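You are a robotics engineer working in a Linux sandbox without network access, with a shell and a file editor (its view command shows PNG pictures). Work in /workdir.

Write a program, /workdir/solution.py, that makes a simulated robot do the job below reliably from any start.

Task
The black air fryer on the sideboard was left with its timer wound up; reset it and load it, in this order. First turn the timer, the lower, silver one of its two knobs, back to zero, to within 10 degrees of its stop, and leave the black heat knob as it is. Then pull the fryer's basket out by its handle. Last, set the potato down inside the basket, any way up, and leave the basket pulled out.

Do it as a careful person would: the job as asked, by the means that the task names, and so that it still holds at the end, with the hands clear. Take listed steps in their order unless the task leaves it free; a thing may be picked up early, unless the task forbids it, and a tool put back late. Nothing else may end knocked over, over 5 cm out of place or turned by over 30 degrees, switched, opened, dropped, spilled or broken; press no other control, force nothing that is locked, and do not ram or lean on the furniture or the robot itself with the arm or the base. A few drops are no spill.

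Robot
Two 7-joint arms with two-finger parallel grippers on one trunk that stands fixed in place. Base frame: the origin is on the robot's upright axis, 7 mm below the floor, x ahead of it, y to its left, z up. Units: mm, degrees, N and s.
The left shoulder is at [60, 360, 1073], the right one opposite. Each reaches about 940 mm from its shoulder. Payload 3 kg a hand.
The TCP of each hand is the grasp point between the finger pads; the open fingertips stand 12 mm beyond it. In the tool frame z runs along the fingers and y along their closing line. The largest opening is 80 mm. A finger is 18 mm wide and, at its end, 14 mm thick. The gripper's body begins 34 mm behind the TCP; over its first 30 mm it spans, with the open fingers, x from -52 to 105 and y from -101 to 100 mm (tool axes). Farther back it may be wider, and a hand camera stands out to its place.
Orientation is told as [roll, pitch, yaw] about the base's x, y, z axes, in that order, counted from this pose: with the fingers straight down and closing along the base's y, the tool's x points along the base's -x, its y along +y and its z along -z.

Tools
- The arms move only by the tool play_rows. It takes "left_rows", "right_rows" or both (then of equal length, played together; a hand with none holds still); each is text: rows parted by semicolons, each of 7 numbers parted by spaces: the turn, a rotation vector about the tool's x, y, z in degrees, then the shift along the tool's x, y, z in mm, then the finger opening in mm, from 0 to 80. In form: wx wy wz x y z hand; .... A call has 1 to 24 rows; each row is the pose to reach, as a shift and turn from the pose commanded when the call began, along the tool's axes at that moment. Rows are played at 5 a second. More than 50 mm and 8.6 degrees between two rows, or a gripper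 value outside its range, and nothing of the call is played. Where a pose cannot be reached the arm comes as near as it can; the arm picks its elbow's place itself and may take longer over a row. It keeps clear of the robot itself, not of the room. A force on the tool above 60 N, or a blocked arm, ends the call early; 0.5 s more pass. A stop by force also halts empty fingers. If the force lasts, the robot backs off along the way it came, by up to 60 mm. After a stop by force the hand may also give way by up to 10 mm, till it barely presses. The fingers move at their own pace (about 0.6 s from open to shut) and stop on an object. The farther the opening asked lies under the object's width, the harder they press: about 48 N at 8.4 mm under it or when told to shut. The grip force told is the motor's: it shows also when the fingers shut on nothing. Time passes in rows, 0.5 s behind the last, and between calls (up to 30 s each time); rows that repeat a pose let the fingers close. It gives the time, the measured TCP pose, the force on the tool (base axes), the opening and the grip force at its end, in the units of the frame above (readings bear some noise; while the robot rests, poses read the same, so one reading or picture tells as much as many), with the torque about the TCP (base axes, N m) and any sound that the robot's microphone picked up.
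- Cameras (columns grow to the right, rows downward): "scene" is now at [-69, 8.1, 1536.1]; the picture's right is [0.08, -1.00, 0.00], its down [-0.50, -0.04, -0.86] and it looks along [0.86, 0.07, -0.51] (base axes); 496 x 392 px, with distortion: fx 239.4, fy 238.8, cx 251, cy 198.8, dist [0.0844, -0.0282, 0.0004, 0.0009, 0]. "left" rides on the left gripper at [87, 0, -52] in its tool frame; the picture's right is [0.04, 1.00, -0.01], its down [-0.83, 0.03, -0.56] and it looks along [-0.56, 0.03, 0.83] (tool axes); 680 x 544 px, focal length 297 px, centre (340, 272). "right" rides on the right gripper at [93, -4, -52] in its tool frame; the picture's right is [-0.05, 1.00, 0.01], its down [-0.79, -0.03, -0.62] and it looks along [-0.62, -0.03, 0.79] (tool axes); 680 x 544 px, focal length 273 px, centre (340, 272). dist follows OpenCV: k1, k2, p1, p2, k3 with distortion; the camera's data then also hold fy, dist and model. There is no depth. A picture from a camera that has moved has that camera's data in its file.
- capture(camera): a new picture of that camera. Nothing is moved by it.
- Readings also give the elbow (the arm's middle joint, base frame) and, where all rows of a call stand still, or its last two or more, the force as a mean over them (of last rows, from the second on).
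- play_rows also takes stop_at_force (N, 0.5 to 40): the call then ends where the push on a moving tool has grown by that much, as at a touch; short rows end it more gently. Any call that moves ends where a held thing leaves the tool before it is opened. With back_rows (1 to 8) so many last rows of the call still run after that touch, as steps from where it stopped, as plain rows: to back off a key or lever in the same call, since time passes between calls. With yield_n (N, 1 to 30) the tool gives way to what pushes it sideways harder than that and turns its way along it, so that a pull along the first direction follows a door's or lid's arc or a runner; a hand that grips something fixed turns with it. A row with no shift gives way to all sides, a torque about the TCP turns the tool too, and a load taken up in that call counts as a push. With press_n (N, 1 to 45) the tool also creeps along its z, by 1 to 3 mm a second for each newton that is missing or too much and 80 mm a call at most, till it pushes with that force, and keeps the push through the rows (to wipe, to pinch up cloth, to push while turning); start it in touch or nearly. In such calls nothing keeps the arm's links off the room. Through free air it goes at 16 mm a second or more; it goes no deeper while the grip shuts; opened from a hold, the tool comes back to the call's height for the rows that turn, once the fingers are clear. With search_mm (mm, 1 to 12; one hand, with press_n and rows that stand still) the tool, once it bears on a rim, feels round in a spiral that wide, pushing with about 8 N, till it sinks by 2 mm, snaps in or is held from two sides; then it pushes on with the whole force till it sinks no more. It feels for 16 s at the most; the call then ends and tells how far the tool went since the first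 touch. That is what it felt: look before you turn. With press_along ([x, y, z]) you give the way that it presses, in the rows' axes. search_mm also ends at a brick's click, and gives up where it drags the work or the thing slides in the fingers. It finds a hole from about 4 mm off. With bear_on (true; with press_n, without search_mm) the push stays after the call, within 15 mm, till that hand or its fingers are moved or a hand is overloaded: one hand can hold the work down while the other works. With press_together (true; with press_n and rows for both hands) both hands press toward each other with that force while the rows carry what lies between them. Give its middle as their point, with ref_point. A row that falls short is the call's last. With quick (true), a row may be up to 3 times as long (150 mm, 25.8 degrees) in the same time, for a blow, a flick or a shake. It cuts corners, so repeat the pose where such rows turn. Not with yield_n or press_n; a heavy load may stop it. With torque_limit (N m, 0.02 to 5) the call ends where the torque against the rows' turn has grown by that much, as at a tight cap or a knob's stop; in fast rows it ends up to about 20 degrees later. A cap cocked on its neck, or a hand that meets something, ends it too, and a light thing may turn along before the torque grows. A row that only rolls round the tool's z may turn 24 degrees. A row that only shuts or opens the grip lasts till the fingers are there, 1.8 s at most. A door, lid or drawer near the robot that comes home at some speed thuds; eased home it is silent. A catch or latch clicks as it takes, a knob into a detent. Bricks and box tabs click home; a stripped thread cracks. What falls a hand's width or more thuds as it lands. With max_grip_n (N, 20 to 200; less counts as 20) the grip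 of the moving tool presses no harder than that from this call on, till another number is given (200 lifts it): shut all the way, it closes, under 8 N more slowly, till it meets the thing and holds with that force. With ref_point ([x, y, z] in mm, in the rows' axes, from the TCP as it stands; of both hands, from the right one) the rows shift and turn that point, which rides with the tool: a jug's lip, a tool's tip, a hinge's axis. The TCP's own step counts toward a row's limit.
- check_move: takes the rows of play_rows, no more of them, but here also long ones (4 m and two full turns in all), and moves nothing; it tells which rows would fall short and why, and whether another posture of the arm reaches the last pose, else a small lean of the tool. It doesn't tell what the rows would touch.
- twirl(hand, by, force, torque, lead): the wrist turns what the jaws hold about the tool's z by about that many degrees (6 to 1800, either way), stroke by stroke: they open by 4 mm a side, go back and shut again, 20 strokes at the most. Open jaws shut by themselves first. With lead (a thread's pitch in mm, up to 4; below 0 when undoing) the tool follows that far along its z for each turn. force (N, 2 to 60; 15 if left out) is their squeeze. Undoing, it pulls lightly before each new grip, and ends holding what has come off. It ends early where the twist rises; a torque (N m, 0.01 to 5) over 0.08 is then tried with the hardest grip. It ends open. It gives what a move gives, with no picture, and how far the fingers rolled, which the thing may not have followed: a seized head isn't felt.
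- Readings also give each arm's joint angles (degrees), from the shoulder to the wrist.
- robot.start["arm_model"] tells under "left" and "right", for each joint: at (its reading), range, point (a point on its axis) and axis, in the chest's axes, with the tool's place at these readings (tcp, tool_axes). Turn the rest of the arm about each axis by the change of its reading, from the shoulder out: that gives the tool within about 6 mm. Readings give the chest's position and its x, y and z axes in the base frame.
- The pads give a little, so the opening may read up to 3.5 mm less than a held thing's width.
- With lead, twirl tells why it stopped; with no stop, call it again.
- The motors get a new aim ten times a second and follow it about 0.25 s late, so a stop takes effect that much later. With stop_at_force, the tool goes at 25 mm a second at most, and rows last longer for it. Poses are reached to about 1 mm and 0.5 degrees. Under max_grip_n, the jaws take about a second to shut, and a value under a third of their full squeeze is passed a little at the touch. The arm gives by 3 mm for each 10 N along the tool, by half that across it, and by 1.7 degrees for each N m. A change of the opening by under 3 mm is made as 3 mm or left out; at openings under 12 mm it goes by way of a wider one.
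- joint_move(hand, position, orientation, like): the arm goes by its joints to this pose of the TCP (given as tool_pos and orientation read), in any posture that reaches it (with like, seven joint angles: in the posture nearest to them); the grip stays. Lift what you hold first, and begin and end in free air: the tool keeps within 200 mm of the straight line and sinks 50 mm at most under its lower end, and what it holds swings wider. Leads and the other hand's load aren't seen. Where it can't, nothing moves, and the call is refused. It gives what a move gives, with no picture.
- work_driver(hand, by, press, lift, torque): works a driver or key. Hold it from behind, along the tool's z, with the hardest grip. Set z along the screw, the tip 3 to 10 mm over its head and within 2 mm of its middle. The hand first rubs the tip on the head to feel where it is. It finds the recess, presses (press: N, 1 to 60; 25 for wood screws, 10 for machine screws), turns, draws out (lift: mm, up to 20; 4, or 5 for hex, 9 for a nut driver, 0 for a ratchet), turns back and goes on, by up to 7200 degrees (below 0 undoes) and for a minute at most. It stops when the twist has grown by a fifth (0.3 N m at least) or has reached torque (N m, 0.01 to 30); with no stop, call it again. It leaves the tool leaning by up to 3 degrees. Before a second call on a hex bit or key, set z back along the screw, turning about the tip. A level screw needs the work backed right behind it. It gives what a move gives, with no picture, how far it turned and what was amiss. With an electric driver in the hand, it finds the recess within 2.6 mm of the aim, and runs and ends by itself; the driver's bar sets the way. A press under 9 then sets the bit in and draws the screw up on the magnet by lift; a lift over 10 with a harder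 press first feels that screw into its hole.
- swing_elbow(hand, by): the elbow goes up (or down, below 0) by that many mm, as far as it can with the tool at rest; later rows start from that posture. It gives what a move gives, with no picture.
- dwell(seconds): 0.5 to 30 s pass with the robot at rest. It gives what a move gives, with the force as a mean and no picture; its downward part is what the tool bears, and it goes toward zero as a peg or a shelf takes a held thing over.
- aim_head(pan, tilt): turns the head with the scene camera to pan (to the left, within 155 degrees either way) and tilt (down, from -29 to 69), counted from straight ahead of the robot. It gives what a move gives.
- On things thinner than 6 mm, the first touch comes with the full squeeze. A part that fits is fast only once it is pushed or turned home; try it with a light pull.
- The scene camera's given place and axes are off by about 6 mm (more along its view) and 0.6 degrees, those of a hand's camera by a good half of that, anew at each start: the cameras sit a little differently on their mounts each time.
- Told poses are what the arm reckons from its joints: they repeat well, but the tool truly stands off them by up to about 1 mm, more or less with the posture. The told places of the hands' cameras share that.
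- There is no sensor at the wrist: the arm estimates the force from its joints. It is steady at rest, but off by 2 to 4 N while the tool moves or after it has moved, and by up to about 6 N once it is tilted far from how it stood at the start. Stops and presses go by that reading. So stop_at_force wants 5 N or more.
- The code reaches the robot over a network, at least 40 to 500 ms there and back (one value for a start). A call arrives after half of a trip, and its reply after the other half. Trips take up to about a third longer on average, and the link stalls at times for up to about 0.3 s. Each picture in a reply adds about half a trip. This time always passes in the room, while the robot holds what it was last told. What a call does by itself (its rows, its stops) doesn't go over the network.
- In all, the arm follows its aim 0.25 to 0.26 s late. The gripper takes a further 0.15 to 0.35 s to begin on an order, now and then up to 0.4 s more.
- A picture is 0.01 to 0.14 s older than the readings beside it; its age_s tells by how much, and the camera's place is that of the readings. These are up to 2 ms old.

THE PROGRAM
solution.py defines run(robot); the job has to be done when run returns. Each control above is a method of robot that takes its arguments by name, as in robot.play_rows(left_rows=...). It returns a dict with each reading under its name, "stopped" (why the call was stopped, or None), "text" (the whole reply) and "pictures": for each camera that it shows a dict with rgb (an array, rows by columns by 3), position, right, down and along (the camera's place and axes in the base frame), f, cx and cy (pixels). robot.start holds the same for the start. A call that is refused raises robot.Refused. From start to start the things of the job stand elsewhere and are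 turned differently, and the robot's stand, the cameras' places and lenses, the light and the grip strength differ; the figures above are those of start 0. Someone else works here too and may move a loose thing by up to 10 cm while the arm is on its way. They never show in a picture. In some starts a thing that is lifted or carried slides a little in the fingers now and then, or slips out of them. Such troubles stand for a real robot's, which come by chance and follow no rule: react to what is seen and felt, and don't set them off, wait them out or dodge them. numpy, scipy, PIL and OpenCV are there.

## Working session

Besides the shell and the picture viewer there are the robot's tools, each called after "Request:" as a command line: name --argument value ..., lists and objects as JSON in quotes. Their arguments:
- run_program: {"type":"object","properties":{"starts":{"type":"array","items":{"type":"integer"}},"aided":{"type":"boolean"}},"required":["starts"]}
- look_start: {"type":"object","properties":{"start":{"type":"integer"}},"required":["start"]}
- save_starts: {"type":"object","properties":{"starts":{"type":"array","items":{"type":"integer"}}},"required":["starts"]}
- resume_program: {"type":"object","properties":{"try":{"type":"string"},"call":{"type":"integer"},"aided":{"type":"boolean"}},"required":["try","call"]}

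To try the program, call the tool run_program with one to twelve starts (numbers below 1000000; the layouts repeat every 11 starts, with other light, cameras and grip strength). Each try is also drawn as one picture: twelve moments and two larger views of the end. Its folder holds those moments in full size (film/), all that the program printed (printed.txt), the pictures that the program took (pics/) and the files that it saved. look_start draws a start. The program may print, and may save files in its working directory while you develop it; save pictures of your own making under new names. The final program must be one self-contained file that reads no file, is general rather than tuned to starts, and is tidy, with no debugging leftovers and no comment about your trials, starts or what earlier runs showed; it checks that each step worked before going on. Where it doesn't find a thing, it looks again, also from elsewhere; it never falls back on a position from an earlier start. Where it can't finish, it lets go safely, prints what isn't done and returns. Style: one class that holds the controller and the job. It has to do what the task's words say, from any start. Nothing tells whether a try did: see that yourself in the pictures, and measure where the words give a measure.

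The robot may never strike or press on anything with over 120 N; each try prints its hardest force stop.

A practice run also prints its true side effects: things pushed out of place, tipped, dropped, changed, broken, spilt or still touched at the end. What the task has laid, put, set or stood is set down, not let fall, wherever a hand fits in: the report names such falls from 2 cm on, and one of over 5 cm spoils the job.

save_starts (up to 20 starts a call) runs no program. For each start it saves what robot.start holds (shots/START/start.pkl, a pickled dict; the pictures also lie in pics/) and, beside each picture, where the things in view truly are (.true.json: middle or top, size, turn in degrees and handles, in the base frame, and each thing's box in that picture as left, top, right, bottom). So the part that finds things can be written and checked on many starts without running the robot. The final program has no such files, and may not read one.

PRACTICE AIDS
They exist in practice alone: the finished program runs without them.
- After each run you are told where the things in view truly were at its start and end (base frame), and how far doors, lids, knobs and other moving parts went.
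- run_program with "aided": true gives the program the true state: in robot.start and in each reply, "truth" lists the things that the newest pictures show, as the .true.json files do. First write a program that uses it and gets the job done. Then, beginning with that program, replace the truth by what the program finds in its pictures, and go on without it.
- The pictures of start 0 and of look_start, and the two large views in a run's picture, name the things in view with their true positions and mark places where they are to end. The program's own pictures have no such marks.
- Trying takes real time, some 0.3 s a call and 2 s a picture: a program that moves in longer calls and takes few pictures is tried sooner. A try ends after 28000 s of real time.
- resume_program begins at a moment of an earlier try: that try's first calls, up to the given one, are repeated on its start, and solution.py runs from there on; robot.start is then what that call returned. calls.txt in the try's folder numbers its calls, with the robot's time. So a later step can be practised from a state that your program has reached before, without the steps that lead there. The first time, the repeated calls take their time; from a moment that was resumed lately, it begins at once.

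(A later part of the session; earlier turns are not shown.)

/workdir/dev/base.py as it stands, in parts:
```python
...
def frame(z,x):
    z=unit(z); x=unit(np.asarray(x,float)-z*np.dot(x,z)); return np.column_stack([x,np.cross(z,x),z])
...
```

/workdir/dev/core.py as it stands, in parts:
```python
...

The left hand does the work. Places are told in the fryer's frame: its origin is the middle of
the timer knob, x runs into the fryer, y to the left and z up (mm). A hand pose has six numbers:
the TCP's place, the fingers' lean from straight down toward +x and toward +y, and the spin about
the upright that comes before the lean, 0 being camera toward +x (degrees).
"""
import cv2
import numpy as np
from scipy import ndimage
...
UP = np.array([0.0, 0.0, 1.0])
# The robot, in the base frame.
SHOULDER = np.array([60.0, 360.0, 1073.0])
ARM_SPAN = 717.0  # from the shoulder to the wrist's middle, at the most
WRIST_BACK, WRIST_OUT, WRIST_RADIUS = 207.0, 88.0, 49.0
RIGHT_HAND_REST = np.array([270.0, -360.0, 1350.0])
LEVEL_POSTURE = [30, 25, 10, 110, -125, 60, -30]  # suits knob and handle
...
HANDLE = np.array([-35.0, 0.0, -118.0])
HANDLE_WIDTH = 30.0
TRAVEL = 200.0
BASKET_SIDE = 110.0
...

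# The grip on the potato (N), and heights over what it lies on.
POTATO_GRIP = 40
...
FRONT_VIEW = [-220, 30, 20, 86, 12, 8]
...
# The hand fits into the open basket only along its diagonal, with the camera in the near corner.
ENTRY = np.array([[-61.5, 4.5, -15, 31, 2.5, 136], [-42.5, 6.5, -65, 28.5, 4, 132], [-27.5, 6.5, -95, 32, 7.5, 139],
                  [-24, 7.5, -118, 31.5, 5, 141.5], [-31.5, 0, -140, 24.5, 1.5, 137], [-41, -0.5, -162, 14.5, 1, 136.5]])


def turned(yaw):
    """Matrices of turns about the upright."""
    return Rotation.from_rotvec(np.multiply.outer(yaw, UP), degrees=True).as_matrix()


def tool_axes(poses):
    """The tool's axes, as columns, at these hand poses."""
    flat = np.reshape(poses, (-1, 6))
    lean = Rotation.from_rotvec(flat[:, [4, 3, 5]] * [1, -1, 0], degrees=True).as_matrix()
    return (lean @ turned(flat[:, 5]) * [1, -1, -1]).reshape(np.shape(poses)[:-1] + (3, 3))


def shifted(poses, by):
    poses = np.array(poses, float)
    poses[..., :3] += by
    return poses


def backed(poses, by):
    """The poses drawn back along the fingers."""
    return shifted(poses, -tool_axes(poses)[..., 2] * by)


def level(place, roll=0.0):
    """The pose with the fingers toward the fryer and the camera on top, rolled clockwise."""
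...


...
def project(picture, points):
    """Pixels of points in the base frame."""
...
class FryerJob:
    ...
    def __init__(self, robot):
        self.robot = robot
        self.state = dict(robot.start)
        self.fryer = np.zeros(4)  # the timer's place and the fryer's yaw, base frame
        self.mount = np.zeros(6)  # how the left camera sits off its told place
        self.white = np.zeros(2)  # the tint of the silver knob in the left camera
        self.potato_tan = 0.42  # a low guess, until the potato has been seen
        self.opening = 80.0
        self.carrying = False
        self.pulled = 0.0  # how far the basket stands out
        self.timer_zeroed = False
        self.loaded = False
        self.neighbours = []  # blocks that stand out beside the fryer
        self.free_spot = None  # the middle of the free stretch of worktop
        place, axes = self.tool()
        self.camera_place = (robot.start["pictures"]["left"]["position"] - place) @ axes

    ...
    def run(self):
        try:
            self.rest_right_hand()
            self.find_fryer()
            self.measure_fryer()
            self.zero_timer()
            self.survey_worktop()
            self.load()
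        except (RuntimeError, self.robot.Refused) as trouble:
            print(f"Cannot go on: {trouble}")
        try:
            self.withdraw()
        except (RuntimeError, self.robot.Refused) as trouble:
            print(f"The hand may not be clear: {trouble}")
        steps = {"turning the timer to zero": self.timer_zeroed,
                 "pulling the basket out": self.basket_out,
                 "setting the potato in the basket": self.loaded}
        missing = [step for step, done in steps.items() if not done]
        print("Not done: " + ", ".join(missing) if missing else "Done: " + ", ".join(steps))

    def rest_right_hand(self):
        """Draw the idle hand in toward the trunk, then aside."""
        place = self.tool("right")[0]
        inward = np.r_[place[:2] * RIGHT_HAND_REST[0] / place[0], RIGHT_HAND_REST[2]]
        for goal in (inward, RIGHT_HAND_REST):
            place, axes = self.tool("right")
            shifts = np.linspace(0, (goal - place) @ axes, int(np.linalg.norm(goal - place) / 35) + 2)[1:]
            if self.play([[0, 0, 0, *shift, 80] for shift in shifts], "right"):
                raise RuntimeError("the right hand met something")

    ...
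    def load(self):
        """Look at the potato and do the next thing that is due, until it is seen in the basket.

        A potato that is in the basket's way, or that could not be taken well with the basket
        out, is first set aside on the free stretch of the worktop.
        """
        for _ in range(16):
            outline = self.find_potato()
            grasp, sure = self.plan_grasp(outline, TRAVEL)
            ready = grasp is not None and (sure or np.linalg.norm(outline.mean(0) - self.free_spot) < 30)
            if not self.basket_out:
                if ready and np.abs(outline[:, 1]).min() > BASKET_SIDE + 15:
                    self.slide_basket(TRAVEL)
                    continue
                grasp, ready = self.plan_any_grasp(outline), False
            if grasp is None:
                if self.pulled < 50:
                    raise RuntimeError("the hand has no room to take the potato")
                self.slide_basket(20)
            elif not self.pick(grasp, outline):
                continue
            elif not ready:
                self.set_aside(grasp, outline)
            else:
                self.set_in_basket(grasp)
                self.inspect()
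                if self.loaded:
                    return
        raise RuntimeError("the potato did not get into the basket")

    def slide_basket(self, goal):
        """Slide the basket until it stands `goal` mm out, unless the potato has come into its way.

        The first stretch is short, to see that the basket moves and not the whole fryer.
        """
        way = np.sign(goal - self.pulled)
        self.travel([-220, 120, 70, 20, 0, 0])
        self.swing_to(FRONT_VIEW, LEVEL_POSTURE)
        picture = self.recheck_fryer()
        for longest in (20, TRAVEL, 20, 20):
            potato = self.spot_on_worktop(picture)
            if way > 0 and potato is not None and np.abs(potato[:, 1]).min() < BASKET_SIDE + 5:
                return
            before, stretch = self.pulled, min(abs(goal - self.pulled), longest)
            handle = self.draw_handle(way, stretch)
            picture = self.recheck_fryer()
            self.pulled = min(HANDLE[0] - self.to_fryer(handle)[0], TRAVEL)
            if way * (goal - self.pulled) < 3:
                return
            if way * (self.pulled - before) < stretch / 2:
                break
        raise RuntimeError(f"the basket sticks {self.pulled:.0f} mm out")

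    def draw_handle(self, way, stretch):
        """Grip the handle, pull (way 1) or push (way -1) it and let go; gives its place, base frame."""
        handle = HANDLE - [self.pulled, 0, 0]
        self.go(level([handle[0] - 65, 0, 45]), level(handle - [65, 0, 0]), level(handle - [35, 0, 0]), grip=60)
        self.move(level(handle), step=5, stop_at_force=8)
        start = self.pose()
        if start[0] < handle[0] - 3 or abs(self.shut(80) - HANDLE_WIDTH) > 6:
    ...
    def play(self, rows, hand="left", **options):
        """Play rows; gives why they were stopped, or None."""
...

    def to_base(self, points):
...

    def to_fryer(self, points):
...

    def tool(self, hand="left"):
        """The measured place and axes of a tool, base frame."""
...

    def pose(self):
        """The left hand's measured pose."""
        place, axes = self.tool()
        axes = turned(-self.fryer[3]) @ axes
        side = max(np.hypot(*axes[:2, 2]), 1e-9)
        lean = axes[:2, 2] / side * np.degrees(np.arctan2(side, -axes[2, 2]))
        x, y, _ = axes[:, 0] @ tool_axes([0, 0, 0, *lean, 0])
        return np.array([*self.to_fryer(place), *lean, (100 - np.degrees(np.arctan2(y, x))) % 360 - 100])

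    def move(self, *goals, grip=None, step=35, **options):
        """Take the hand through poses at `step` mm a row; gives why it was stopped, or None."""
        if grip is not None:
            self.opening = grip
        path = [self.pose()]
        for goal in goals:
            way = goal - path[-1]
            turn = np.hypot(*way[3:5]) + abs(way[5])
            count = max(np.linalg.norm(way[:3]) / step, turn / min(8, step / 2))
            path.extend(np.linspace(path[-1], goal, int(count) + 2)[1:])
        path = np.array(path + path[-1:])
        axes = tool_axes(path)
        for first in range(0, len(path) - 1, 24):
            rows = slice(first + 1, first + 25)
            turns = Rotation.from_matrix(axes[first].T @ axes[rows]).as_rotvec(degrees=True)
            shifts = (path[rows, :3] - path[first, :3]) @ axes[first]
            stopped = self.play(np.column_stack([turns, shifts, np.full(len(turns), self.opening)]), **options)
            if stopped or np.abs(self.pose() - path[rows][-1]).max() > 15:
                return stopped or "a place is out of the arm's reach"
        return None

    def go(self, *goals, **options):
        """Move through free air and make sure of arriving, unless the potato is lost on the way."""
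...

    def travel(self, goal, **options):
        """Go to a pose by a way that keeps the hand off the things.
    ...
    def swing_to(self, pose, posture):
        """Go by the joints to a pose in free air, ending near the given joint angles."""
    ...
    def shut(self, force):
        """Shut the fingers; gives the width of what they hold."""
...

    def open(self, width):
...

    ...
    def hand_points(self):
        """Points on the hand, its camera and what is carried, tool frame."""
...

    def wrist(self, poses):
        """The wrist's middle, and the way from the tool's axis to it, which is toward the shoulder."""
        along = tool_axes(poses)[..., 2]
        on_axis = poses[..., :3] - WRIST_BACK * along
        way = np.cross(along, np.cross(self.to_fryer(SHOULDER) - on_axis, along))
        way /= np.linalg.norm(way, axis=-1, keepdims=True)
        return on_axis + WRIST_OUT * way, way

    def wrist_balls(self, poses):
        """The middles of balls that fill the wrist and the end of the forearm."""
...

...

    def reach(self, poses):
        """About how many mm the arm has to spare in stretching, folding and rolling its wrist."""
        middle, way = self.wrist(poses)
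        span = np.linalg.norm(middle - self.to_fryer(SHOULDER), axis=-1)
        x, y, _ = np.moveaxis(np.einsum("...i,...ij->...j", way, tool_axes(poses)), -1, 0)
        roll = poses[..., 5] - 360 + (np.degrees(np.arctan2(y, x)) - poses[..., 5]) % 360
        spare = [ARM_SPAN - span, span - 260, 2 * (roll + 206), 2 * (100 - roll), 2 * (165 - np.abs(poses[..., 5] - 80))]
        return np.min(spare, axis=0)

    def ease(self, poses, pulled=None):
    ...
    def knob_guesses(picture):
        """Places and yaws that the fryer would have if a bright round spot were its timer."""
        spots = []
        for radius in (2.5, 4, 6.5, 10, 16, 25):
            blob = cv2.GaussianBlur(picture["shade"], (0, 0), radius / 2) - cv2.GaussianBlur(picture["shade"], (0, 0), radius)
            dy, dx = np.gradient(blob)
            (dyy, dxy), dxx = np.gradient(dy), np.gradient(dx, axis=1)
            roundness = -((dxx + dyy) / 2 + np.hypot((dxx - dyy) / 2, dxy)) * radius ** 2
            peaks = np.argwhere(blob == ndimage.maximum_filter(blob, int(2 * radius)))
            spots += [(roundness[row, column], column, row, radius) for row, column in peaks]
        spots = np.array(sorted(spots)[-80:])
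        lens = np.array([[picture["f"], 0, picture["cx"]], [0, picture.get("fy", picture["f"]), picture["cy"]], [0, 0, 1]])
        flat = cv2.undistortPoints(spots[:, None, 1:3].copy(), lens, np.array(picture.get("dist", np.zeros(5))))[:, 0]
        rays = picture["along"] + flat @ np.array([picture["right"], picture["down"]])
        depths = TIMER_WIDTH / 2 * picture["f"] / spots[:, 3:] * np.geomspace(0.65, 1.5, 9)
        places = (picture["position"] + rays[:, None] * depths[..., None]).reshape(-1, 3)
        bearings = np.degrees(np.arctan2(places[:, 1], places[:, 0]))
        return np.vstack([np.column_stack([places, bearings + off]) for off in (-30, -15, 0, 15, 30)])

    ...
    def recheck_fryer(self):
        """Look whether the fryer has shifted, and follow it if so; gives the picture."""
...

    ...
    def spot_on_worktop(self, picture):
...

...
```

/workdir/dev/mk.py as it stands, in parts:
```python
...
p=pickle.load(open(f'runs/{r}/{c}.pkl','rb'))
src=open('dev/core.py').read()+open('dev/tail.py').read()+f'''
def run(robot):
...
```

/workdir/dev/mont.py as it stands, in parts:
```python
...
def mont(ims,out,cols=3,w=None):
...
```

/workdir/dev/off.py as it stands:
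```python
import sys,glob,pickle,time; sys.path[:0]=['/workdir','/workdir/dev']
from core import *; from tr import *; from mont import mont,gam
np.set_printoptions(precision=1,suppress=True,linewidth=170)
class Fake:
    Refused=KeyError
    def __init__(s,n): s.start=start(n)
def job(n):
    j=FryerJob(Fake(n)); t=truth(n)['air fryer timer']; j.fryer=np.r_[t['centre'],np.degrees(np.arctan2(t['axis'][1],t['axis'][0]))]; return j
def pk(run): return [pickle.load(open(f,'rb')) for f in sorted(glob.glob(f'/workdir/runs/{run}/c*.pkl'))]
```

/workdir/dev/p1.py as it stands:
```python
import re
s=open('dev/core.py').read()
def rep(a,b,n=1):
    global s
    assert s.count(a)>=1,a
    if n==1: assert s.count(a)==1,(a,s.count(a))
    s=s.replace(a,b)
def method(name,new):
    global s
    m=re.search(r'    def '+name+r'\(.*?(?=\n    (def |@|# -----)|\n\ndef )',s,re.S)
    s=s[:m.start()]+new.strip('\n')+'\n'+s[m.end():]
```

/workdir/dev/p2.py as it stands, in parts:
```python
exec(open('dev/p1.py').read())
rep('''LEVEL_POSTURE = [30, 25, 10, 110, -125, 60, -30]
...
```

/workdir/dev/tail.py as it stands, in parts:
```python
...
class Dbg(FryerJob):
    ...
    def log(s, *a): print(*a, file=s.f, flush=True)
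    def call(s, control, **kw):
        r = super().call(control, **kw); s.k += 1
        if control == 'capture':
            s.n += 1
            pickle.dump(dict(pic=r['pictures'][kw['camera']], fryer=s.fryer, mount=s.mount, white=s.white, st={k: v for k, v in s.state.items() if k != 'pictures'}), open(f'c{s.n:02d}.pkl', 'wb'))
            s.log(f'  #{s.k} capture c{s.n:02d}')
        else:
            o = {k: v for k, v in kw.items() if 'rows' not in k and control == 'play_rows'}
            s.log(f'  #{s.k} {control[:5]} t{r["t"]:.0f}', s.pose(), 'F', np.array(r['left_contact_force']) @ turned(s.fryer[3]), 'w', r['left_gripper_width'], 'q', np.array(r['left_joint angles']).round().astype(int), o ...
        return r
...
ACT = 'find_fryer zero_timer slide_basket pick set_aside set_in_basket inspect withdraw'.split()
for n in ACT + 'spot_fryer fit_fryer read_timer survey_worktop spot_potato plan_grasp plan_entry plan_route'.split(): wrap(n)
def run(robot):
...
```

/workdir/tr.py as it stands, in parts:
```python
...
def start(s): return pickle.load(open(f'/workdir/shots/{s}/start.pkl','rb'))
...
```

Request:
resume_program --try "027_start61" --call 45 --aided true

```text
start 61: the program ran to its end; ended at 172 s after 57 calls; force stops 0; side effects: air fryer basket is still touched; picture: runs/032_start61/film.png
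truly, at the start (base frame, mm): air fryer timer middle [833.0, -68.0, 1083.0], turned to 118.9 degrees (shut 0.0, open 270.0); air fryer basket middle [905.0, -67.0, 958.0], slid to 0.0 (shut 0.0, open 200.0); potato middle [738.0, 96.0, 888.0], turned 36.0 degrees; toucan magnet middle [545.0, -475.0, 1514.0], turned -85.0 degrees; flower magnet middle [545.0, -469.0, 1590.0], turned -85.0 degrees; microwave power dial middle [686.0, 483.0, 1126.0], turned to 180.0 degrees (shut 0.0, open 180.0); blue plate magnet middle [551.0, -551.0, 1527.0], turned -85.0 degrees; air fryer heat dial middle [837.0, -68.0, 1143.0], turned to 150.0 degrees (shut 0.0, open 180.0); leaf magnet middle [550.0, -538.0, 1589.0], turned -85.0 degrees
truly, at the end (base frame, mm): air fryer timer middle [822.0, -68.0, 1083.0], turned to 0.0 degrees (shut 0.0, open 270.0); air fryer basket middle [893.0, -67.0, 958.0], slid to 0.4 (shut 0.0, open 200.0); air fryer heat dial middle [826.0, -68.0, 1143.0], turned to 150.0 degrees (shut 0.0, open 180.0); coffee maker switch middle [871.0, 92.0, 882.0], slid to -0.0 (shut 0.0, open 4.0); air fryer middle [979.0, -66.0, 1041.0], turned -89.0 degrees; coffee carafe middle [919.0, 147.0, 954.0], turned -85.0 degrees; filter basket middle [927.0, 147.0, 1083.0], turned -85.0 degrees; strawberry magnet middle [546.0, -488.0, 1444.0], turned -85.0 degrees; coffee maker middle [975.0, 151.0, 951.0], turned -85.0 degrees; cutlery drawer middle [851.0, 23.0, 662.0], slid to 0.0 (shut 0.0, open 340.0); toucan magnet middle [545.0, -475.0, 1514.0], turned -85.0 degrees; coffee maker tank middle [1043.0, 157.0, 1083.0], turned -85.0 degrees; flower magnet middle [545.0, -469.0, 1590.0], turned -85.0 degrees; blue plate magnet middle [551.0, -551.0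, 1527.0], turned -85.0 degrees; lace runner middle [722.0, 296.0, 847.0], its own corners [[599.0, 996.0, 869.0], [699.0, -217.0, 625.0], [828.0, -206.0, 625.0], [729.0, 1007.0, 869.0]], 92% lying open; leaf magnet middle [550.0, -538.0, 1589.0], turned -85.0 degrees
truly, parts that move: air fryer timer turns from 0 (shut) to 270 (open) degrees: 118.9 at the start, 0 to 118.9 on the way, 0 at the end; air fryer basket slides from 0 (shut) to 200 (open) mm: 0 at the start, 0 to 0.5 on the way, 0.4 at the end; microwave power dial turns from 0 (shut) to 180 (open) degrees: 180 at the start, 180 to 180 on the way, 180 at the end; air fryer heat dial turns from 0 (shut) to 180 (open) degrees: 150 at the start, 150 to 150 on the way, 150 at the end; coffee maker switch slides from 0 (shut) to 4 (open) mm: -0 at the start, -0 to -0 on the way, -0 at the end; cutlery drawer slides from 0 (shut) to 340 (open) mm: 0 at the start, 0 to 0 on the way, 0 at the end
-8 0 19.2 [ -36.     0.5 -118.    90.    -0.2   -0.1] F [19.8 -4.  -2. ] basket 0.1 [904.0, -67.0, 958.0] [-0.01, 0.0]
-3 0 20.4 [ -38.6    1.3 -118.1   90.    -0.3   -0.2] F [19.9 -3.1 -1.4] basket 0.2 [902.0, -66.0, 958.0] [-0.01, 0.0]
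-3 0 6.8 [ -47.9   -0.3 -117.8   90.1   -0.    -0. ] F [ 5.5  2.8 -1.7] basket 0.3 [893.0, -68.0, 958.0] [-0.02, 0.0]
-3 0 5.6 [ -51.4   -0.6 -118.    90.     0.2    0.1] F [4.  1.8 0.3] basket 0.4 [889.0, -68.0, 958.0] [-0.02, 0.0]
-3 0 5.9 [ -53.9   -0.6 -118.    90.     0.2    0.1] F [ 4.1  1.3 -0.2] basket 0.4 [886.0, -68.0, 958.0] [-0.02, 0.0]
-3 0 5.2 [ -56.6   -0.4 -117.9   90.     0.2    0.1] F [ 4.8  1.5 -1.2] basket 0.4 [884.0, -68.0, 958.0] [-0.02, 0.0]
regrip [ -56.8   -0.6 -117.9   90.     0.2    0.1] F [ 0.3  0.5 -0.6] basket 0.4 [884.0, -68.0, 958.0] [-0.02, 0.0]
-4 0 6.8 [ -60.3    0.2 -118.1   90.     0.2    0.1] F [6.8 1.  0.2] basket 0.5 [880.0, -67.0, 958.0] [-0.02, 0.0]
-4 0 5.5 [ -64.3    0.3 -117.9   90.     0.2    0.1] F [ 5.2  1.  -1. ] basket 0.5 [876.0, -67.0, 958.0] [-0.02, 0.0]
6 0 -1.7 [ -62.1   -1.  -117.9   90.     0.3    0.2] F [-1.6  1.8 -0.6] basket 0.5 [878.0, -68.0, 958.0] [-0.02, 0.0]
6 0 -4.3 [ -56.    -1.3 -118.    90.     0.     0. ] F [-3.4  1.8 -0.7] basket 0.4 [884.0, -69.0, 958.0] [-0.02, 0.0]
6 0 -7.1 [ -50.1   -2.1 -118.    90.     0.    -0. ] F [-5.4  2.3  0.4] basket 0.4 [890.0, -69.0, 958.0] [-0.01, 0.0]
6 0 -4.7 [ -43.7   -1.2 -117.8   90.    -0.5   -0.3] F [-3.6  0.6 -1.2] basket 0.4 [897.0, -69.0, 958.0] [-0.01, 0.0]
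6 0 -4.2 [ -38.1   -1.2 -118.    90.    -0.5   -0.3] F [-3.6  1.7 -2. ] basket 0.4 [902.0, -69.0, 958.0] [-0.01, 0.0]
6 0 -5.2 [ -31.6   -1.1 -117.9   90.    -0.5   -0.3] F [-4.8 -1.5  0.2] basket 0.3 [909.0, -68.0, 958.0] [-0.01, 0.0]
-6 0 4.8 [ -34.6    0.2 -117.9   90.    -0.5   -0.3] F [ 3.6  1.1 -1.8] basket 0.3 [906.0, -67.0, 958.0] [-0.01, 0.0]
-6 0 6.2 [ -40.9    0.2 -118.1   90.    -0.    -0. ] F [ 5.7  3.1 -0.7] basket 0.4 [900.0, -67.0, 958.0] [-0.01, 0.0]
-6 0 5.9 [ -46.8   -0.1 -117.8   90.     0.2    0.1] F [ 4.9  1.  -0.6] basket 0.4 [893.0, -67.0, 958.0] [-0.02, 0.0]
```

```bash
cd /workdir && cat > dev/g3.py <<'E'
from off import *
ims=[]
for n in (1,0,10,5):
    j=job(n); p=start(n)['pictures']['scene']; im=cv2.resize(gam(p['rgb'],0.7),None,fx=2,fy=2,interpolation=cv2.INTER_CUBIC).copy()
    print(n,j.to_fryer(p['position']))
    def line(a,b,c):
        px=project(p,j.to_base(np.linspace(a,b,12)@turned(4.0).T))*2+0.5
        for u in px: cv2.circle(im,tuple(u.astype(int)),2,c,-1)
    line([0,-150,400],[0,500,400],(255,0,0)); line([0,-150,330],[0,500,330],(0,255,0)); line([-313,-243,-200],[-313,-243,500],(0,0,255)); line([330,-243,-200],[330,-243,500],(255,255,0))
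    ims.append(im[:600])
mont(ims,'m.png',2)
E
python3 dev/g3.py
```

```text
1 [-797.5  125.3  457.9]
0 [-938.7  -52.3  454.1]
10 [-843.4   60.4  456.3]
5 [-884.7   44.7  454.7]
```

View /workdir/m.png

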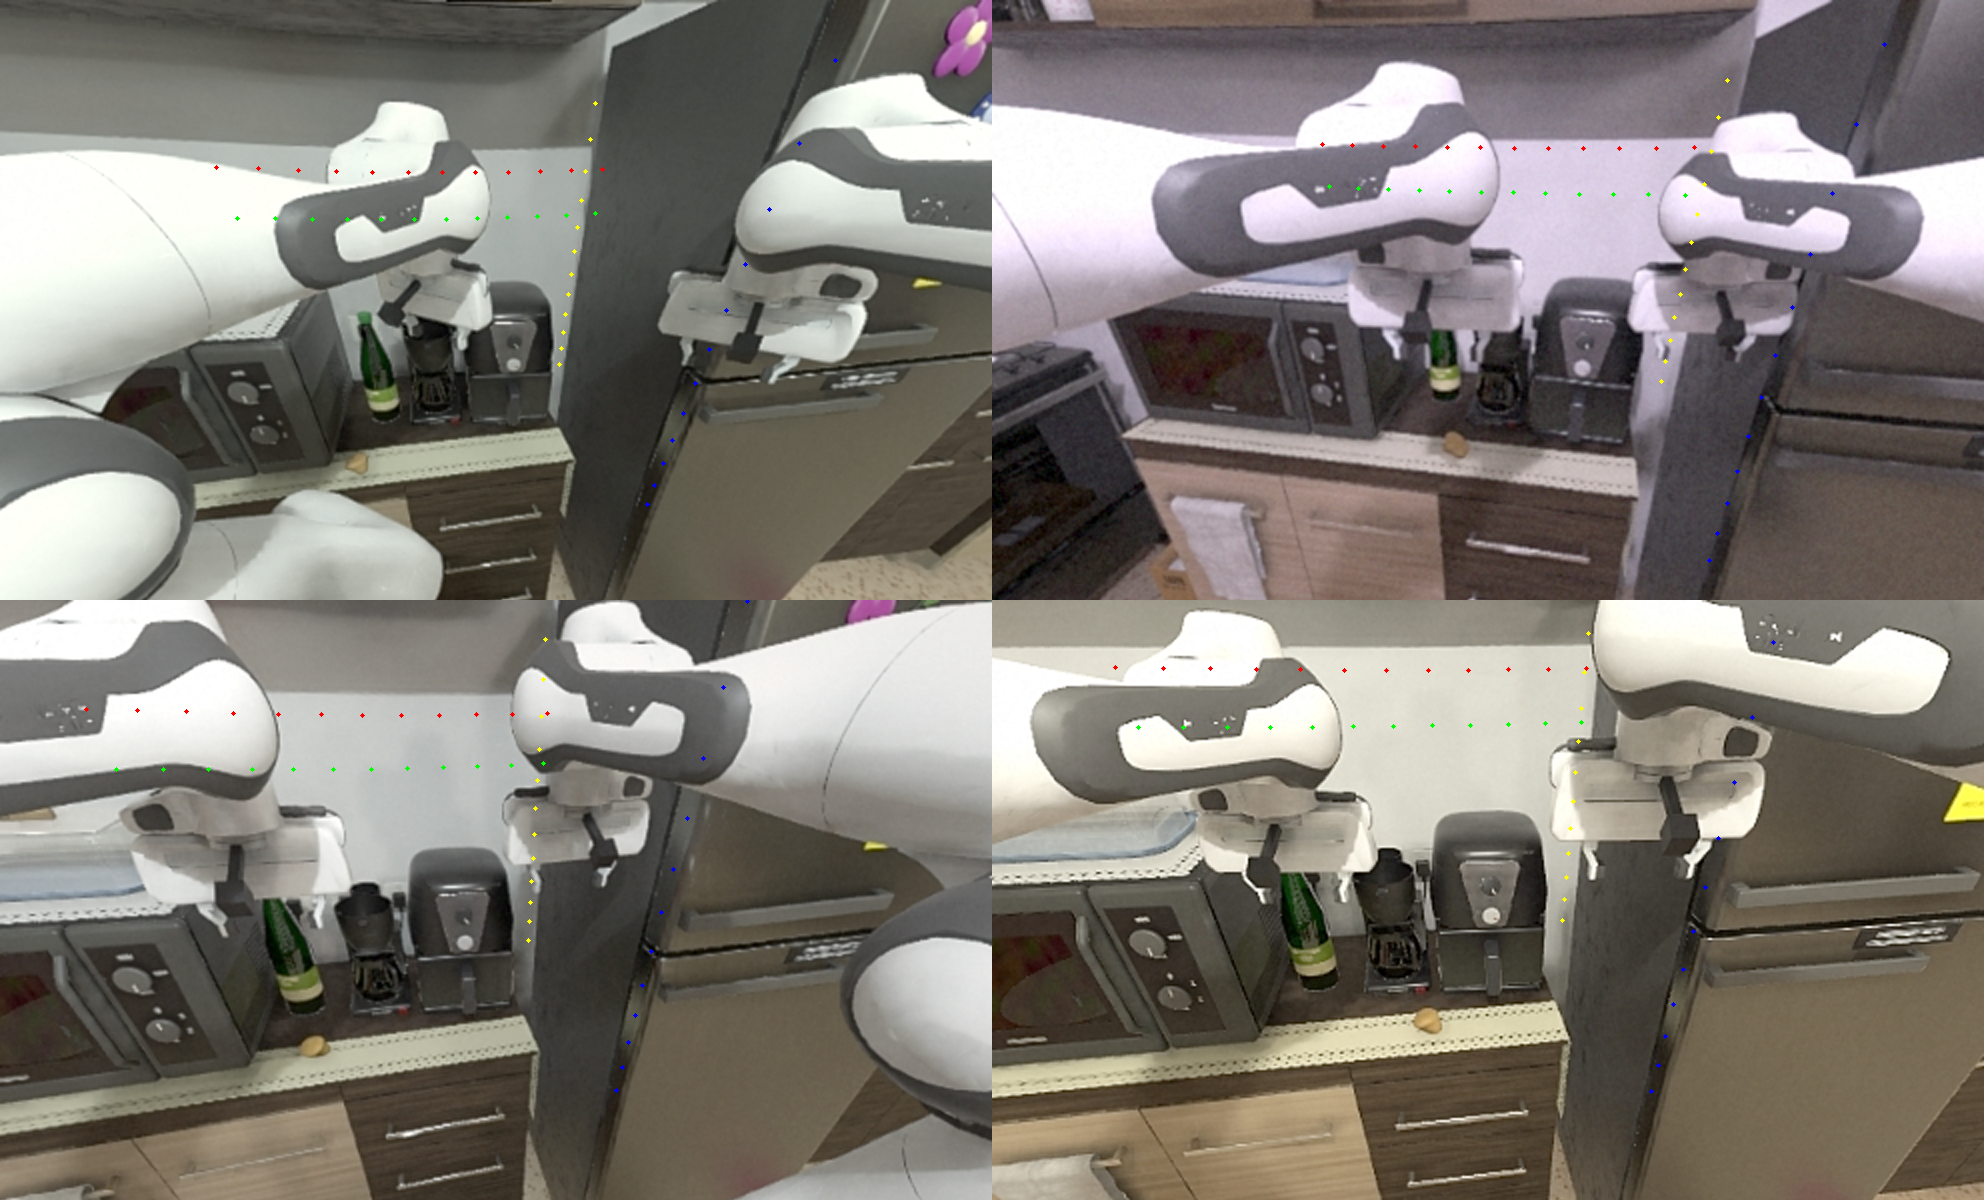

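```bash
cd /workdir && cp dev/core.py dev/core_v2.py && cat > dev/g4.py <<'E'
from off import *
import core
core.SHOULDER=SHOULDER*[1,-1,1]
def info(j,p):
    p=np.array(p,float); m,w=j.wrist(p); sh=j.to_fryer(core.SHOULDER); al=tool_axes(p)[:,2]
    balls=j.wrist_balls(p).T; u=(sh-m)/np.linalg.norm(sh-m); side=np.cross(w,al)
    pts=np.vstack([balls,[m+u*t+side*np.interp(t,[0,150,280],[80,70,10]) for t in np.arange(0,400,20)]])
    def gap(P):
        d=[np.hypot(np.maximum(x0-P[:,0],0),np.maximum(P[:,1]-y0-0.07*np.maximum(P[:,0]-x0,0),0)) for x0,y0 in ((-300,-262),(-342,-278))]
        return np.min(d)-49
    h=p[:3]+j.hand_points()@tool_axes(p).T; body=j.hand_points()[:,2]<-33
    o=(h[:,0]>15)&body
    return int(717-np.linalg.norm(sh-m)),int(j.reach(p)),int(gap(pts)),int(h[o,2].min()-p[2]) if o.any() else 0, m.round()
for p in ([55,0,140,55,0,0],[55,0,140,60,0,0],[55,0,140,60,10,0],[55,0,140,60,-10,0],[55,-15,140,60,0,0],[55,-15,140,65,-10,0],[55,-15,170,60,0,0],[65,-10,140,62,0,0],[65,-10,165,62,0,0],[-150,-10,200,62,0,0],[-350,-40,250,30,0,0]):
    print(p,*[info(job(n),p) for n in (0,10)])
E
python3 dev/g4.py
```

```text
[55, 0, 140, 55, 0, 0] (-2, -16, 29, 4, array([-156.,  -49.,  199.])) (124, 0, 53, 4, array([-160.,  -39.,  194.]))
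[55, 0, 140, 60, 0, 0] (5, -21, 27, 1, array([-160.,  -52.,  182.])) (133, -5, 52, 1, array([-163.,  -42.,  177.]))
[55, 0, 140, 60, 10, 0] (14, -17, 8, -7, array([-155.,  -73.,  171.])) (140, 1, 35, -7, array([-160.,  -60.,  167.]))
[55, 0, 140, 60, -10, 0] (-4, -23, 49, -7, array([-163.,  -29.,  189.])) (125, -9, 73, -7, array([-165.,  -21.,  182.]))
[55, -15, 140, 60, 0, 0] (13, -19, 16, 1, array([-160.,  -66.,  181.])) (138, -2, 41, 1, array([-163.,  -55.,  176.]))
[55, -15, 140, 65, -10, 0] (11, -27, 36, -10, array([-165.,  -48.,  172.])) (139, -13, 60, -10, array([-167.,  -40.,  165.]))
[55, -15, 170, 60, 0, 0] (4, -16, 18, 1, array([-161.,  -64.,  210.])) (129, 0, 43, 1, array([-164.,  -53.,  205.]))
[65, -10, 140, 62, 0, 0] (5, -21, 19, 0, array([-151.,  -63.,  175.])) (131, -4, 44, 0, array([-154.,  -52.,  169.]))
[65, -10, 165, 62, 0, 0] (-1, -19, 20, 0, array([-151.,  -61.,  199.])) (124, -2, 46, 0, array([-154.,  -50.,  193.]))
[-150, -10, 200, 62, 0, 0] (151, -26, 70, 0, array([-365.,  -66.,  237.])) (283, -10, 87, 0, array([-368.,  -55.,  231.]))
[-350, -40, 250, 30, 0, 0] (159, -21, 129, 0, array([-515.,  -92.,  394.])) (263, -5, 142, 0, array([-520.,  -82.,  391.]))
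```

```bash
cd /workdir && cat > dev/p4.py <<'E'
exec(open('dev/p1.py').read())
rep("The left hand does the work. Places are told in the fryer's frame: its origin is the middle of\nthe timer knob, x runs into the fryer, y to the left and z up (mm). A hand pose has six numbers:\nthe TCP's place, the fingers' lean from straight down toward +x and toward +y, and the spin about\nthe upright that comes before the lean, 0 being camera toward +x (degrees).",
"""The left hand does the work; the right one holds the fryer down if the basket runs stiffly.
Places are told in the fryer's frame: its origin is the middle of the timer knob, x runs into
the fryer, y to the left and z up (mm). A hand pose has six numbers: the TCP's place, the
fingers' lean from straight down toward +x and toward +y, and the spin about the upright that
comes before the lean, 0 being camera toward +x (degrees).""")
rep("SHOULDER = np.array([60.0, 360.0, 1073.0])",'SHOULDERS = {"left": np.array([60.0, 360.0, 1073.0]), "right": np.array([60.0, -360.0, 1073.0])}')
rep("RIGHT_HAND_REST = np.array([270.0, -360.0, 1350.0])","RIGHT_HAND_REST = [270, -360, 1350, 0, 0, 180]")
rep("# The grip on the potato (N)","""# A basket that takes more than this pull may drag the fryer along, which is then held down (N).
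EASY_PULL = 8.0
HOLD_DOWN = 35

# The grip on the potato (N)""")
rep("""ENTRY = np.array([[-61.5, 4.5, -15, 31, 2.5, 136], [-42.5, 6.5, -65, 28.5, 4, 132], [-27.5, 6.5, -95, 32, 7.5, 139],
                  [-24, 7.5, -118, 31.5, 5, 141.5], [-31.5, 0, -140, 24.5, 1.5, 137], [-41, -0.5, -162, 14.5, 1, 136.5]])""",
"""ENTRY = np.array([[-61.5, 4.5, -15, 31, 2.5, 136], [-42.5, 6.5, -65, 28.5, 4, 132],
                  [-27.5, 6.5, -95, 32, 7.5, 139], [-24, 7.5, -118, 31.5, 5, 141.5],
                  [-31.5, 0, -140, 24.5, 1.5, 137], [-41, -0.5, -162, 14.5, 1, 136.5]])

# The right hand comes over the fryer's top from straight in front of it.
WAY_TO_TOP = np.array([[-480, -90, 270, 0, 0, 170], [-400, -40, 260, 20, 0, 25],
                       [-150, -10, 200, 55, 0, 25], [60, -8, 155, 60, 0, 25]], float)""")
rep("""        self.timer_zeroed = False
        self.loaded""","""        self.stiff = False  # whether the basket may drag the fryer along
        self.timer_zeroed = False
        self.loaded""")
method('rest_right_hand','''
    def rest_right_hand(self):
        """Draw the idle hand in toward the trunk, then aside."""
        x, y, _ = self.tool("right")[0]
        inward = [RIGHT_HAND_REST[0], y * RIGHT_HAND_REST[0] / x, *RIGHT_HAND_REST[2:]]
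        self.go(inward, RIGHT_HAND_REST, hand="right")
''')
method('slide_basket','''
    def slide_basket(self, goal):
        """Slide the basket until it stands `goal` mm out, unless the potato has come into its way.

        The stretches are short until it is sure that the basket moves and not the whole fryer.
        """
        way = np.sign(goal - self.pulled)
        self.travel([-220, 120, 70, 20, 0, 0])
        self.swing_to(FRONT_VIEW, LEVEL_POSTURE)
        picture = self.recheck_fryer()
        home, longest = self.fryer[:2], 12
        for _ in range(14):
            potato = self.spot_on_worktop(picture)
            if way > 0 and potato is not None and np.abs(potato[:, 1]).min() < BASKET_SIDE + 5:
                return
            before, stretch = self.pulled, min(abs(goal - self.pulled), longest)
            handle = self.work_handle(way, stretch)
            picture = self.recheck_fryer()
            self.pulled = min(HANDLE[0] - self.to_fryer(handle)[0], TRAVEL)
            if way * (goal - self.pulled) < 3:
                return
            moved = way * (self.pulled - before) > stretch / 2
            dragged = np.linalg.norm(self.fryer[:2] - home)
            if dragged > 20 or (self.stiff and not moved):
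                break
            self.stiff = self.stiff or dragged > 3 or not moved
            longest = TRAVEL if moved and (self.top_in_reach() or not self.stiff) else 20
        raise RuntimeError(f"the basket sticks {self.pulled:.0f} mm out")
''')
method('draw_handle','''
    def work_handle(self, way, stretch):
        """Grip the handle, pull (way 1) or push (way -1) it and let go; gives its place, base frame."""
        handle = HANDLE - [self.pulled, 0, 0]
        self.go(level([handle[0] - 65, 0, 45]), level(handle - [65, 0, 0]), level(handle - [35, 0, 0]), grip=60)
        self.move(level(handle), step=5, stop_at_force=8)
        start = self.pose()
        if start[0] < handle[0] - 3 or abs(self.shut(80) - HANDLE_WIDTH) > 6:
            raise RuntimeError("the fingers did not find the basket's handle")
        self.stiff = self.stiff or self.feel_pull(way) > EASY_PULL
        if self.stiff and self.top_in_reach():
            with self.fryer_held_down():
                self.draw_handle(way, start[0] - way * stretch)
        else:
            self.draw_handle(way, start[0] - way * stretch)
        self.pulled += (start - self.pose())[0]
        clear = backed(self.pose(), 45)
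        self.go(clear, shifted(clear, 160 * UP), grip=80)
        return self.to_base(HANDLE - [self.pulled, 0, 0])

    def feel_pull(self, way):
        """The force against a tug so short that the arm gives way before the fryer does."""
        at_rest = np.array(self.state["left_contact_force"])
        self.go(shifted(self.pose(), [-way * 5, 0, 0]), step=2)
        return way * (self.state["left_contact_force"] - at_rest) @ turned(self.fryer[3])[:, 0]

    def draw_handle(self, way, end):
        """Get the gripped handle going, take it gently on to x = `end` or to its stop, and let go."""
        rest = way * (self.pose()[0] - end)
        self.move(shifted(self.pose(), [-way * min(rest, 20), 0, 0]), step=3, stop_at_force=40)
        for _ in range(4):
            rest = way * (self.pose()[0] - end)
            if rest > 1.5:
                self.move(shifted(self.pose(), [-way * (rest + 4), 0, 0]), step=3, stop_at_force=8)
        if self.state["left_gripper_width"] < HANDLE_WIDTH - 6:
            raise RuntimeError("the fingers slid off the basket's handle")
        self.open(60)

    @contextmanager
    def fryer_held_down(self):
        """Keep the right hand's fingertips pressed on the fryer's top, then take that hand back."""
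        resting = self.pose("right")
        try:
            self.go(*WAY_TO_TOP, hand="right", step=25)
            self.move(shifted(WAY_TO_TOP[-1], -40 * UP), hand="right", step=3, stop_at_force=6)
            down = -UP @ self.tool("right")[1]
            self.play([[0] * 7] * 8, "right", press_n=HOLD_DOWN, press_along=down.tolist(), bear_on=True)
            if self.state["right_contact_force"][2] < HOLD_DOWN / 2:
                raise RuntimeError("the right hand does not bear on the fryer")
            yield
        finally:
            passed = WAY_TO_TOP[WAY_TO_TOP[:, 0] < self.pose("right")[0] + 30]
            self.go(*passed[::-1], resting, hand="right", step=25)
''')
rep('''    def pose(self):
        """The left hand's measured pose."""
        place, axes = self.tool()''','''    def pose(self, hand="left"):
        """A hand's measured pose."""
        place, axes = self.tool(hand)''')
rep('''    def move(self, *goals, grip=None, step=35, **options):
        """Take the hand through''','''    def move(self, *goals, hand="left", grip=None, step=35, **options):
        """Take a hand through''')
rep("        path = [self.pose()]\n","        opening = self.opening if hand == \"left\" else 0\n        path = [self.pose(hand)]\n")
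rep("np.full(len(turns), self.opening)]), **options)","np.full(len(turns), opening)]), hand, **options)")
rep("np.abs(self.pose() - path[rows][-1])","np.abs(self.pose(hand) - path[rows][-1])")
rep("def wrist(self, poses):",'def wrist(self, poses, hand="left"):')
rep("def reach(self, poses):",'def reach(self, poses, hand="left"):')
rep("self.to_fryer(SHOULDER)","self.to_fryer(SHOULDERS[hand])",2)
rep('''rolling its wrist."""
        middle, way = self.wrist(poses)''','''rolling its wrist."""
        middle, way = self.wrist(poses, hand)''')
rep('''        spare = [ARM_SPAN - span, span - 260, 2 * (roll + 206), 2 * (100 - roll), 2 * (165 - np.abs(poses[..., 5] - 80))]
        return np.min(spare, axis=0)
''','''        spin = np.abs(poses[..., 5] - 80)
        return np.min([ARM_SPAN - span, span - 260, 2 * (roll + 206), 2 * (100 - roll), 2 * (165 - spin)], axis=0)

    def top_in_reach(self):
        return self.reach(WAY_TO_TOP[-1], "right") > -5
''')
rep('''            blob = cv2.GaussianBlur(picture["shade"], (0, 0), radius / 2) - cv2.GaussianBlur(picture["shade"], (0, 0), radius)
''','''            fine, coarse = (cv2.GaussianBlur(picture["shade"], (0, 0), blur) for blur in (radius / 2, radius))
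            blob = fine - coarse
''')
rep('''        lens = np.array([[picture["f"], 0, picture["cx"]], [0, picture.get("fy", picture["f"]), picture["cy"]], [0, 0, 1]])
''','''        lens = np.diag([picture["f"], picture.get("fy", picture["f"]), 1.0])
        lens[:2, 2] = picture["cx"], picture["cy"]
''')
rep('"""\nimport cv2','"""\nfrom contextlib import contextmanager\n\nimport cv2')
open('dev/core.py','w').write(s)
t=open('dev/tail.py').read()
t=t.replace("""            s.log(f'  #{s.k} {control[:5]} t{r["t"]:.0f}', s.pose(), 'F', np.array(r['left_contact_force']) @ turned(s.fryer[3]), 'w', r['left_gripper_width'], 'q', np.array(r['left_joint angles'])""",
"""            h = 'right' if 'right_rows' in kw else 'left'
            s.log(f'  #{s.k} {control[:5]} t{r["t"]:.0f}' + ' RIGHT' * (h == 'right'), s.pose(h), 'F', np.array(r[h + '_contact_force']) @ turned(s.fryer[3]), 'w', r[h + '_gripper_width'], 'q', np.array(r[h + '_joint angles'])""")
t=t.replace("'spot_fryer fit_fryer","'feel_pull spot_fryer fit_fryer")
open('dev/tail.py','w').write(t)
E
python3 dev/p4.py && cat dev/core.py dev/tail.py > solution.py && cd dev && python3 -c "
from off import *
for n in range(11): j=job(n); print(n,j.reach(WAY_TO_TOP,'right'),j.top_in_reach())"
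```

```text
0 [134.5  22.   28.6   1.4] True
1 [  98.1   55.6   52.4 -108.5] False
2 [150.   24.   33.3  36.8] True
3 [150.   26.7  35.5  38.9] True
4 [150.   46.   49.4  51.8] True
5 [150.   36.7  40.3  20.7] True
6 [150.   44.5  47.4  26.2] True
7 [150.   40.6  44.   23.8] True
8 [150.   28.6  36.3  39.5] True
9 [150.   40.1  46.   48.8] True
10 [150.   36.6  44.7  48. ] True
```

Request:
run_program --starts '[61]'

```text
start 61: the program ran to its end; ended at 119 s after 51 calls; force stops 0; side effects: none; picture: runs/033_start61/film.png
truly, at the start (base frame, mm): air fryer timer middle [833.0, -68.0, 1083.0], turned to 118.9 degrees (shut 0.0, open 270.0); air fryer basket middle [905.0, -67.0, 958.0], slid to 0.0 (shut 0.0, open 200.0); potato middle [738.0, 96.0, 888.0], turned 36.0 degrees; toucan magnet middle [545.0, -475.0, 1514.0], turned -85.0 degrees; flower magnet middle [545.0, -469.0, 1590.0], turned -85.0 degrees; microwave power dial middle [686.0, 483.0, 1126.0], turned to 180.0 degrees (shut 0.0, open 180.0); blue plate magnet middle [551.0, -551.0, 1527.0], turned -85.0 degrees; air fryer heat dial middle [837.0, -68.0, 1143.0], turned to 150.0 degrees (shut 0.0, open 180.0); leaf magnet middle [550.0, -538.0, 1589.0], turned -85.0 degrees
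truly, at the end (base frame, mm): air fryer timer middle [833.0, -68.0, 1083.0], turned to 0.0 degrees (shut 0.0, open 270.0); air fryer basket middle [905.0, -67.0, 958.0], slid to 0.2 (shut 0.0, open 200.0); potato middle [738.0, 96.0, 888.0], turned 36.0 degrees; air fryer heat dial middle [837.0, -68.0, 1143.0], turned to 150.0 degrees (shut 0.0, open 180.0); filter basket middle [927.0, 147.0, 1083.0], turned -85.0 degrees; microwave power dial middle [686.0, 483.0, 1126.0], turned to 180.0 degrees (shut 0.0, open 180.0); strawberry magnet middle [546.0, -488.0, 1444.0], turned -85.0 degrees; toucan magnet middle [545.0, -475.0, 1514.0], turned -85.0 degrees; microwave timer middle [686.0, 483.0, 1018.0], turned to 0.0 degrees (shut 0.0, open 240.0); coffee carafe middle [919.0, 147.0, 954.0], turned -85.0 degrees; lace runner middle [722.0, 296.0, 847.0], its own corners [[599.0, 996.0, 869.0], [699.0, -217.0, 625.0], [828.0, -206.0, 625.0], [729.0, 1007.0, 869.0]], 92% lying open; coffee maker switch middle [871.0, 92.0, 882.0], slid to -0.0 (shut 0.0, open 4.0); flower magnet middle [545.0, -469.0, 1590.0], turned -85.0 degrees
truly, parts that move: air fryer timer turns from 0 (shut) to 270 (open) degrees: 118.9 at the start, 0 to 118.9 on the way, 0 at the end; air fryer basket slides from 0 (shut) to 200 (open) mm: 0 at the start, 0 to 0.2 on the way, 0.2 at the end; microwave power dial turns from 0 (shut) to 180 (open) degrees: 180 at the start, 180 to 180 on the way, 180 at the end; air fryer heat dial turns from 0 (shut) to 180 (open) degrees: 150 at the start, 150 to 150 on the way, 150 at the end; freezer door turns from 0 (shut) to 100 (open) degrees: 0 at the start, 0 to 0 on the way, 0 at the end; coffee maker switch slides from 0 (shut) to 4 (open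) mm: -0 at the start, -0 to -0 on the way, -0 at the end; microwave timer turns from 0 (shut) to 240 (open) degrees: 0 at the start, 0 to 0 on the way, 0 at the end; cutlery drawer slides from 0 (shut) to 340 (open) mm: 0 at the start, 0 to 0 on the way, 0 at the end
Cannot go on: a place is out of the arm's reach
Not done: pulling the basket out, setting the potato in the basket
```

```bash
cd /workdir && cat > dev/sl.sh <<'E'
#!/bin/bash
sed -n '/<< feel_pull/,/<< slide_basket/p' /workdir/runs/$1/log.txt | grep -v "capture\|spot_\|plan_" | sed -E "s/ +/ /g; s/array//g; s/'stop_at_force'//; s/play_ //" | cut -c1-${2:-190}
E
chmod +x dev/sl.sh; head -1 runs/033_start61/log.txt; dev/sl.sh 033_start61
```

```text
  #1 play_ t4 RIGHT [ 269.5 -360.5 1349.9    0.1   -0.   179.9] F [-0.5  1.7 -0.6] w 0.0 q [ 13 -53  -5 119  -4 113   8]   
<< feel_pull 10.5114284812473 4.1s
 #46 t104 RIGHT [-423.1 -54. 262.6 14.3 -0.2 66.3] F [-0.6 1.3 -0.6] w 0.0 q [-34 -46 40 108 28 94 119] 
 #47 t107 RIGHT [-406.5 -43.2 260.7 18.6 0.2 35.1] F [ 0.3 1.8 -0.7] w 0.0 q [-107 -92 16 102 86 146 119] ['right hand out of reach, approached as far as the arm can']
 #48 t109 RIGHT [-405.9 -44.1 259.8 18.5 -0.1 34.6] F [0.3 2.3 0.2] w 0.0 q [-109 -93 15 102 88 148 119] ['right hand out of reach, approached as far as the arm can']
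!! slide_basket RuntimeError("a place is out of the arm's reach")
>> withdraw
 #49 t111 [ -35.7 0.3 -117.8 90.2 -0.2 -0.1] F [-0.7 0.9 -1.1] w 47.9 q [ 35 51 0 77 -130 51 -37] 
 #50 t114 [ -89.5 0.5 -118. 90.2 -0.2 -0.1] F [-0.7 0.3 -0.4] w 47.9 q [ 39 44 0 91 -130 57 -33] {: 10} 
 #51 t119 [-229.4 200.4 150.1 10.1 -0.1 -0.1] F [-0.7 0.3 -0.5] w 79.9 q [ 16 -1 9 98 -4 73 -154] 
<< withdraw None 13.0s
```

```bash
cd /workdir && cat > dev/p5.py <<'E'
exec(open('dev/p1.py').read())
rep("""[[-480, -90, 270, 0, 0, 170], [-400, -40, 260, 20, 0, 25],
                       [-150, -10, 200, 55, 0, 25], [60, -8, 155, 60, 0, 25]]""","""[[-480, -90, 270, 0, 0, 190], [-420, -20, 260, 15, 0, 355],
                       [-150, 0, 200, 55, 0, 355], [60, -8, 155, 60, 5, 360]]""")
rep('''        return np.array([*self.to_fryer(place), *lean, (100 - np.degrees(np.arctan2(y, x))) % 360 - 100])''',
'''        least = LEAST_SPIN[hand]
        return np.array([*self.to_fryer(place), *lean, least + (-np.degrees(np.arctan2(y, x)) - least) % 360])''')
rep("ARM_SPAN = 717.0",'LEAST_SPIN = {"left": -100, "right": 100}  # the wrists wind opposite ways\nARM_SPAN = 717.0')
rep('def reach(self, poses, hand="left"):',"def reach(self, poses):")
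rep('''self.wrist(poses, hand)
        span = np.linalg.norm(middle - self.to_fryer(SHOULDERS[hand]), axis=-1)''','''self.wrist(poses)
        span = np.linalg.norm(middle - self.to_fryer(SHOULDERS["left"]), axis=-1)''')
rep("About how many mm the arm has","About how many mm the left arm has")
method('top_in_reach','''
    def top_in_reach(self):
        """Whether the right arm is long enough to hold the fryer down."""
        middle = self.to_base(self.wrist(WAY_TO_TOP[-1], "right")[0])
        return np.linalg.norm(middle - SHOULDERS["right"]) < ARM_SPAN + 5
''')
rep('''            passed = WAY_TO_TOP[WAY_TO_TOP[:, 0] < self.pose("right")[0] + 30]
            self.go(*passed[::-1], resting,''','''            lifted = shifted(self.pose("right"), 30 * UP)
            passed = WAY_TO_TOP[WAY_TO_TOP[:, 0] < lifted[0] - 20]
            self.go(lifted, *passed[::-1], resting,''')
open('dev/core.py','w').write(s)
E
python3 dev/p5.py && cat dev/core.py dev/tail.py > solution.py && cd dev && python3 -c "
from off import *
print([job(n).top_in_reach() for n in range(11)])"
```

```text
[np.True_, np.False_, np.True_, np.True_, np.True_, np.True_, np.True_, np.True_, np.True_, np.True_, np.True_]
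```

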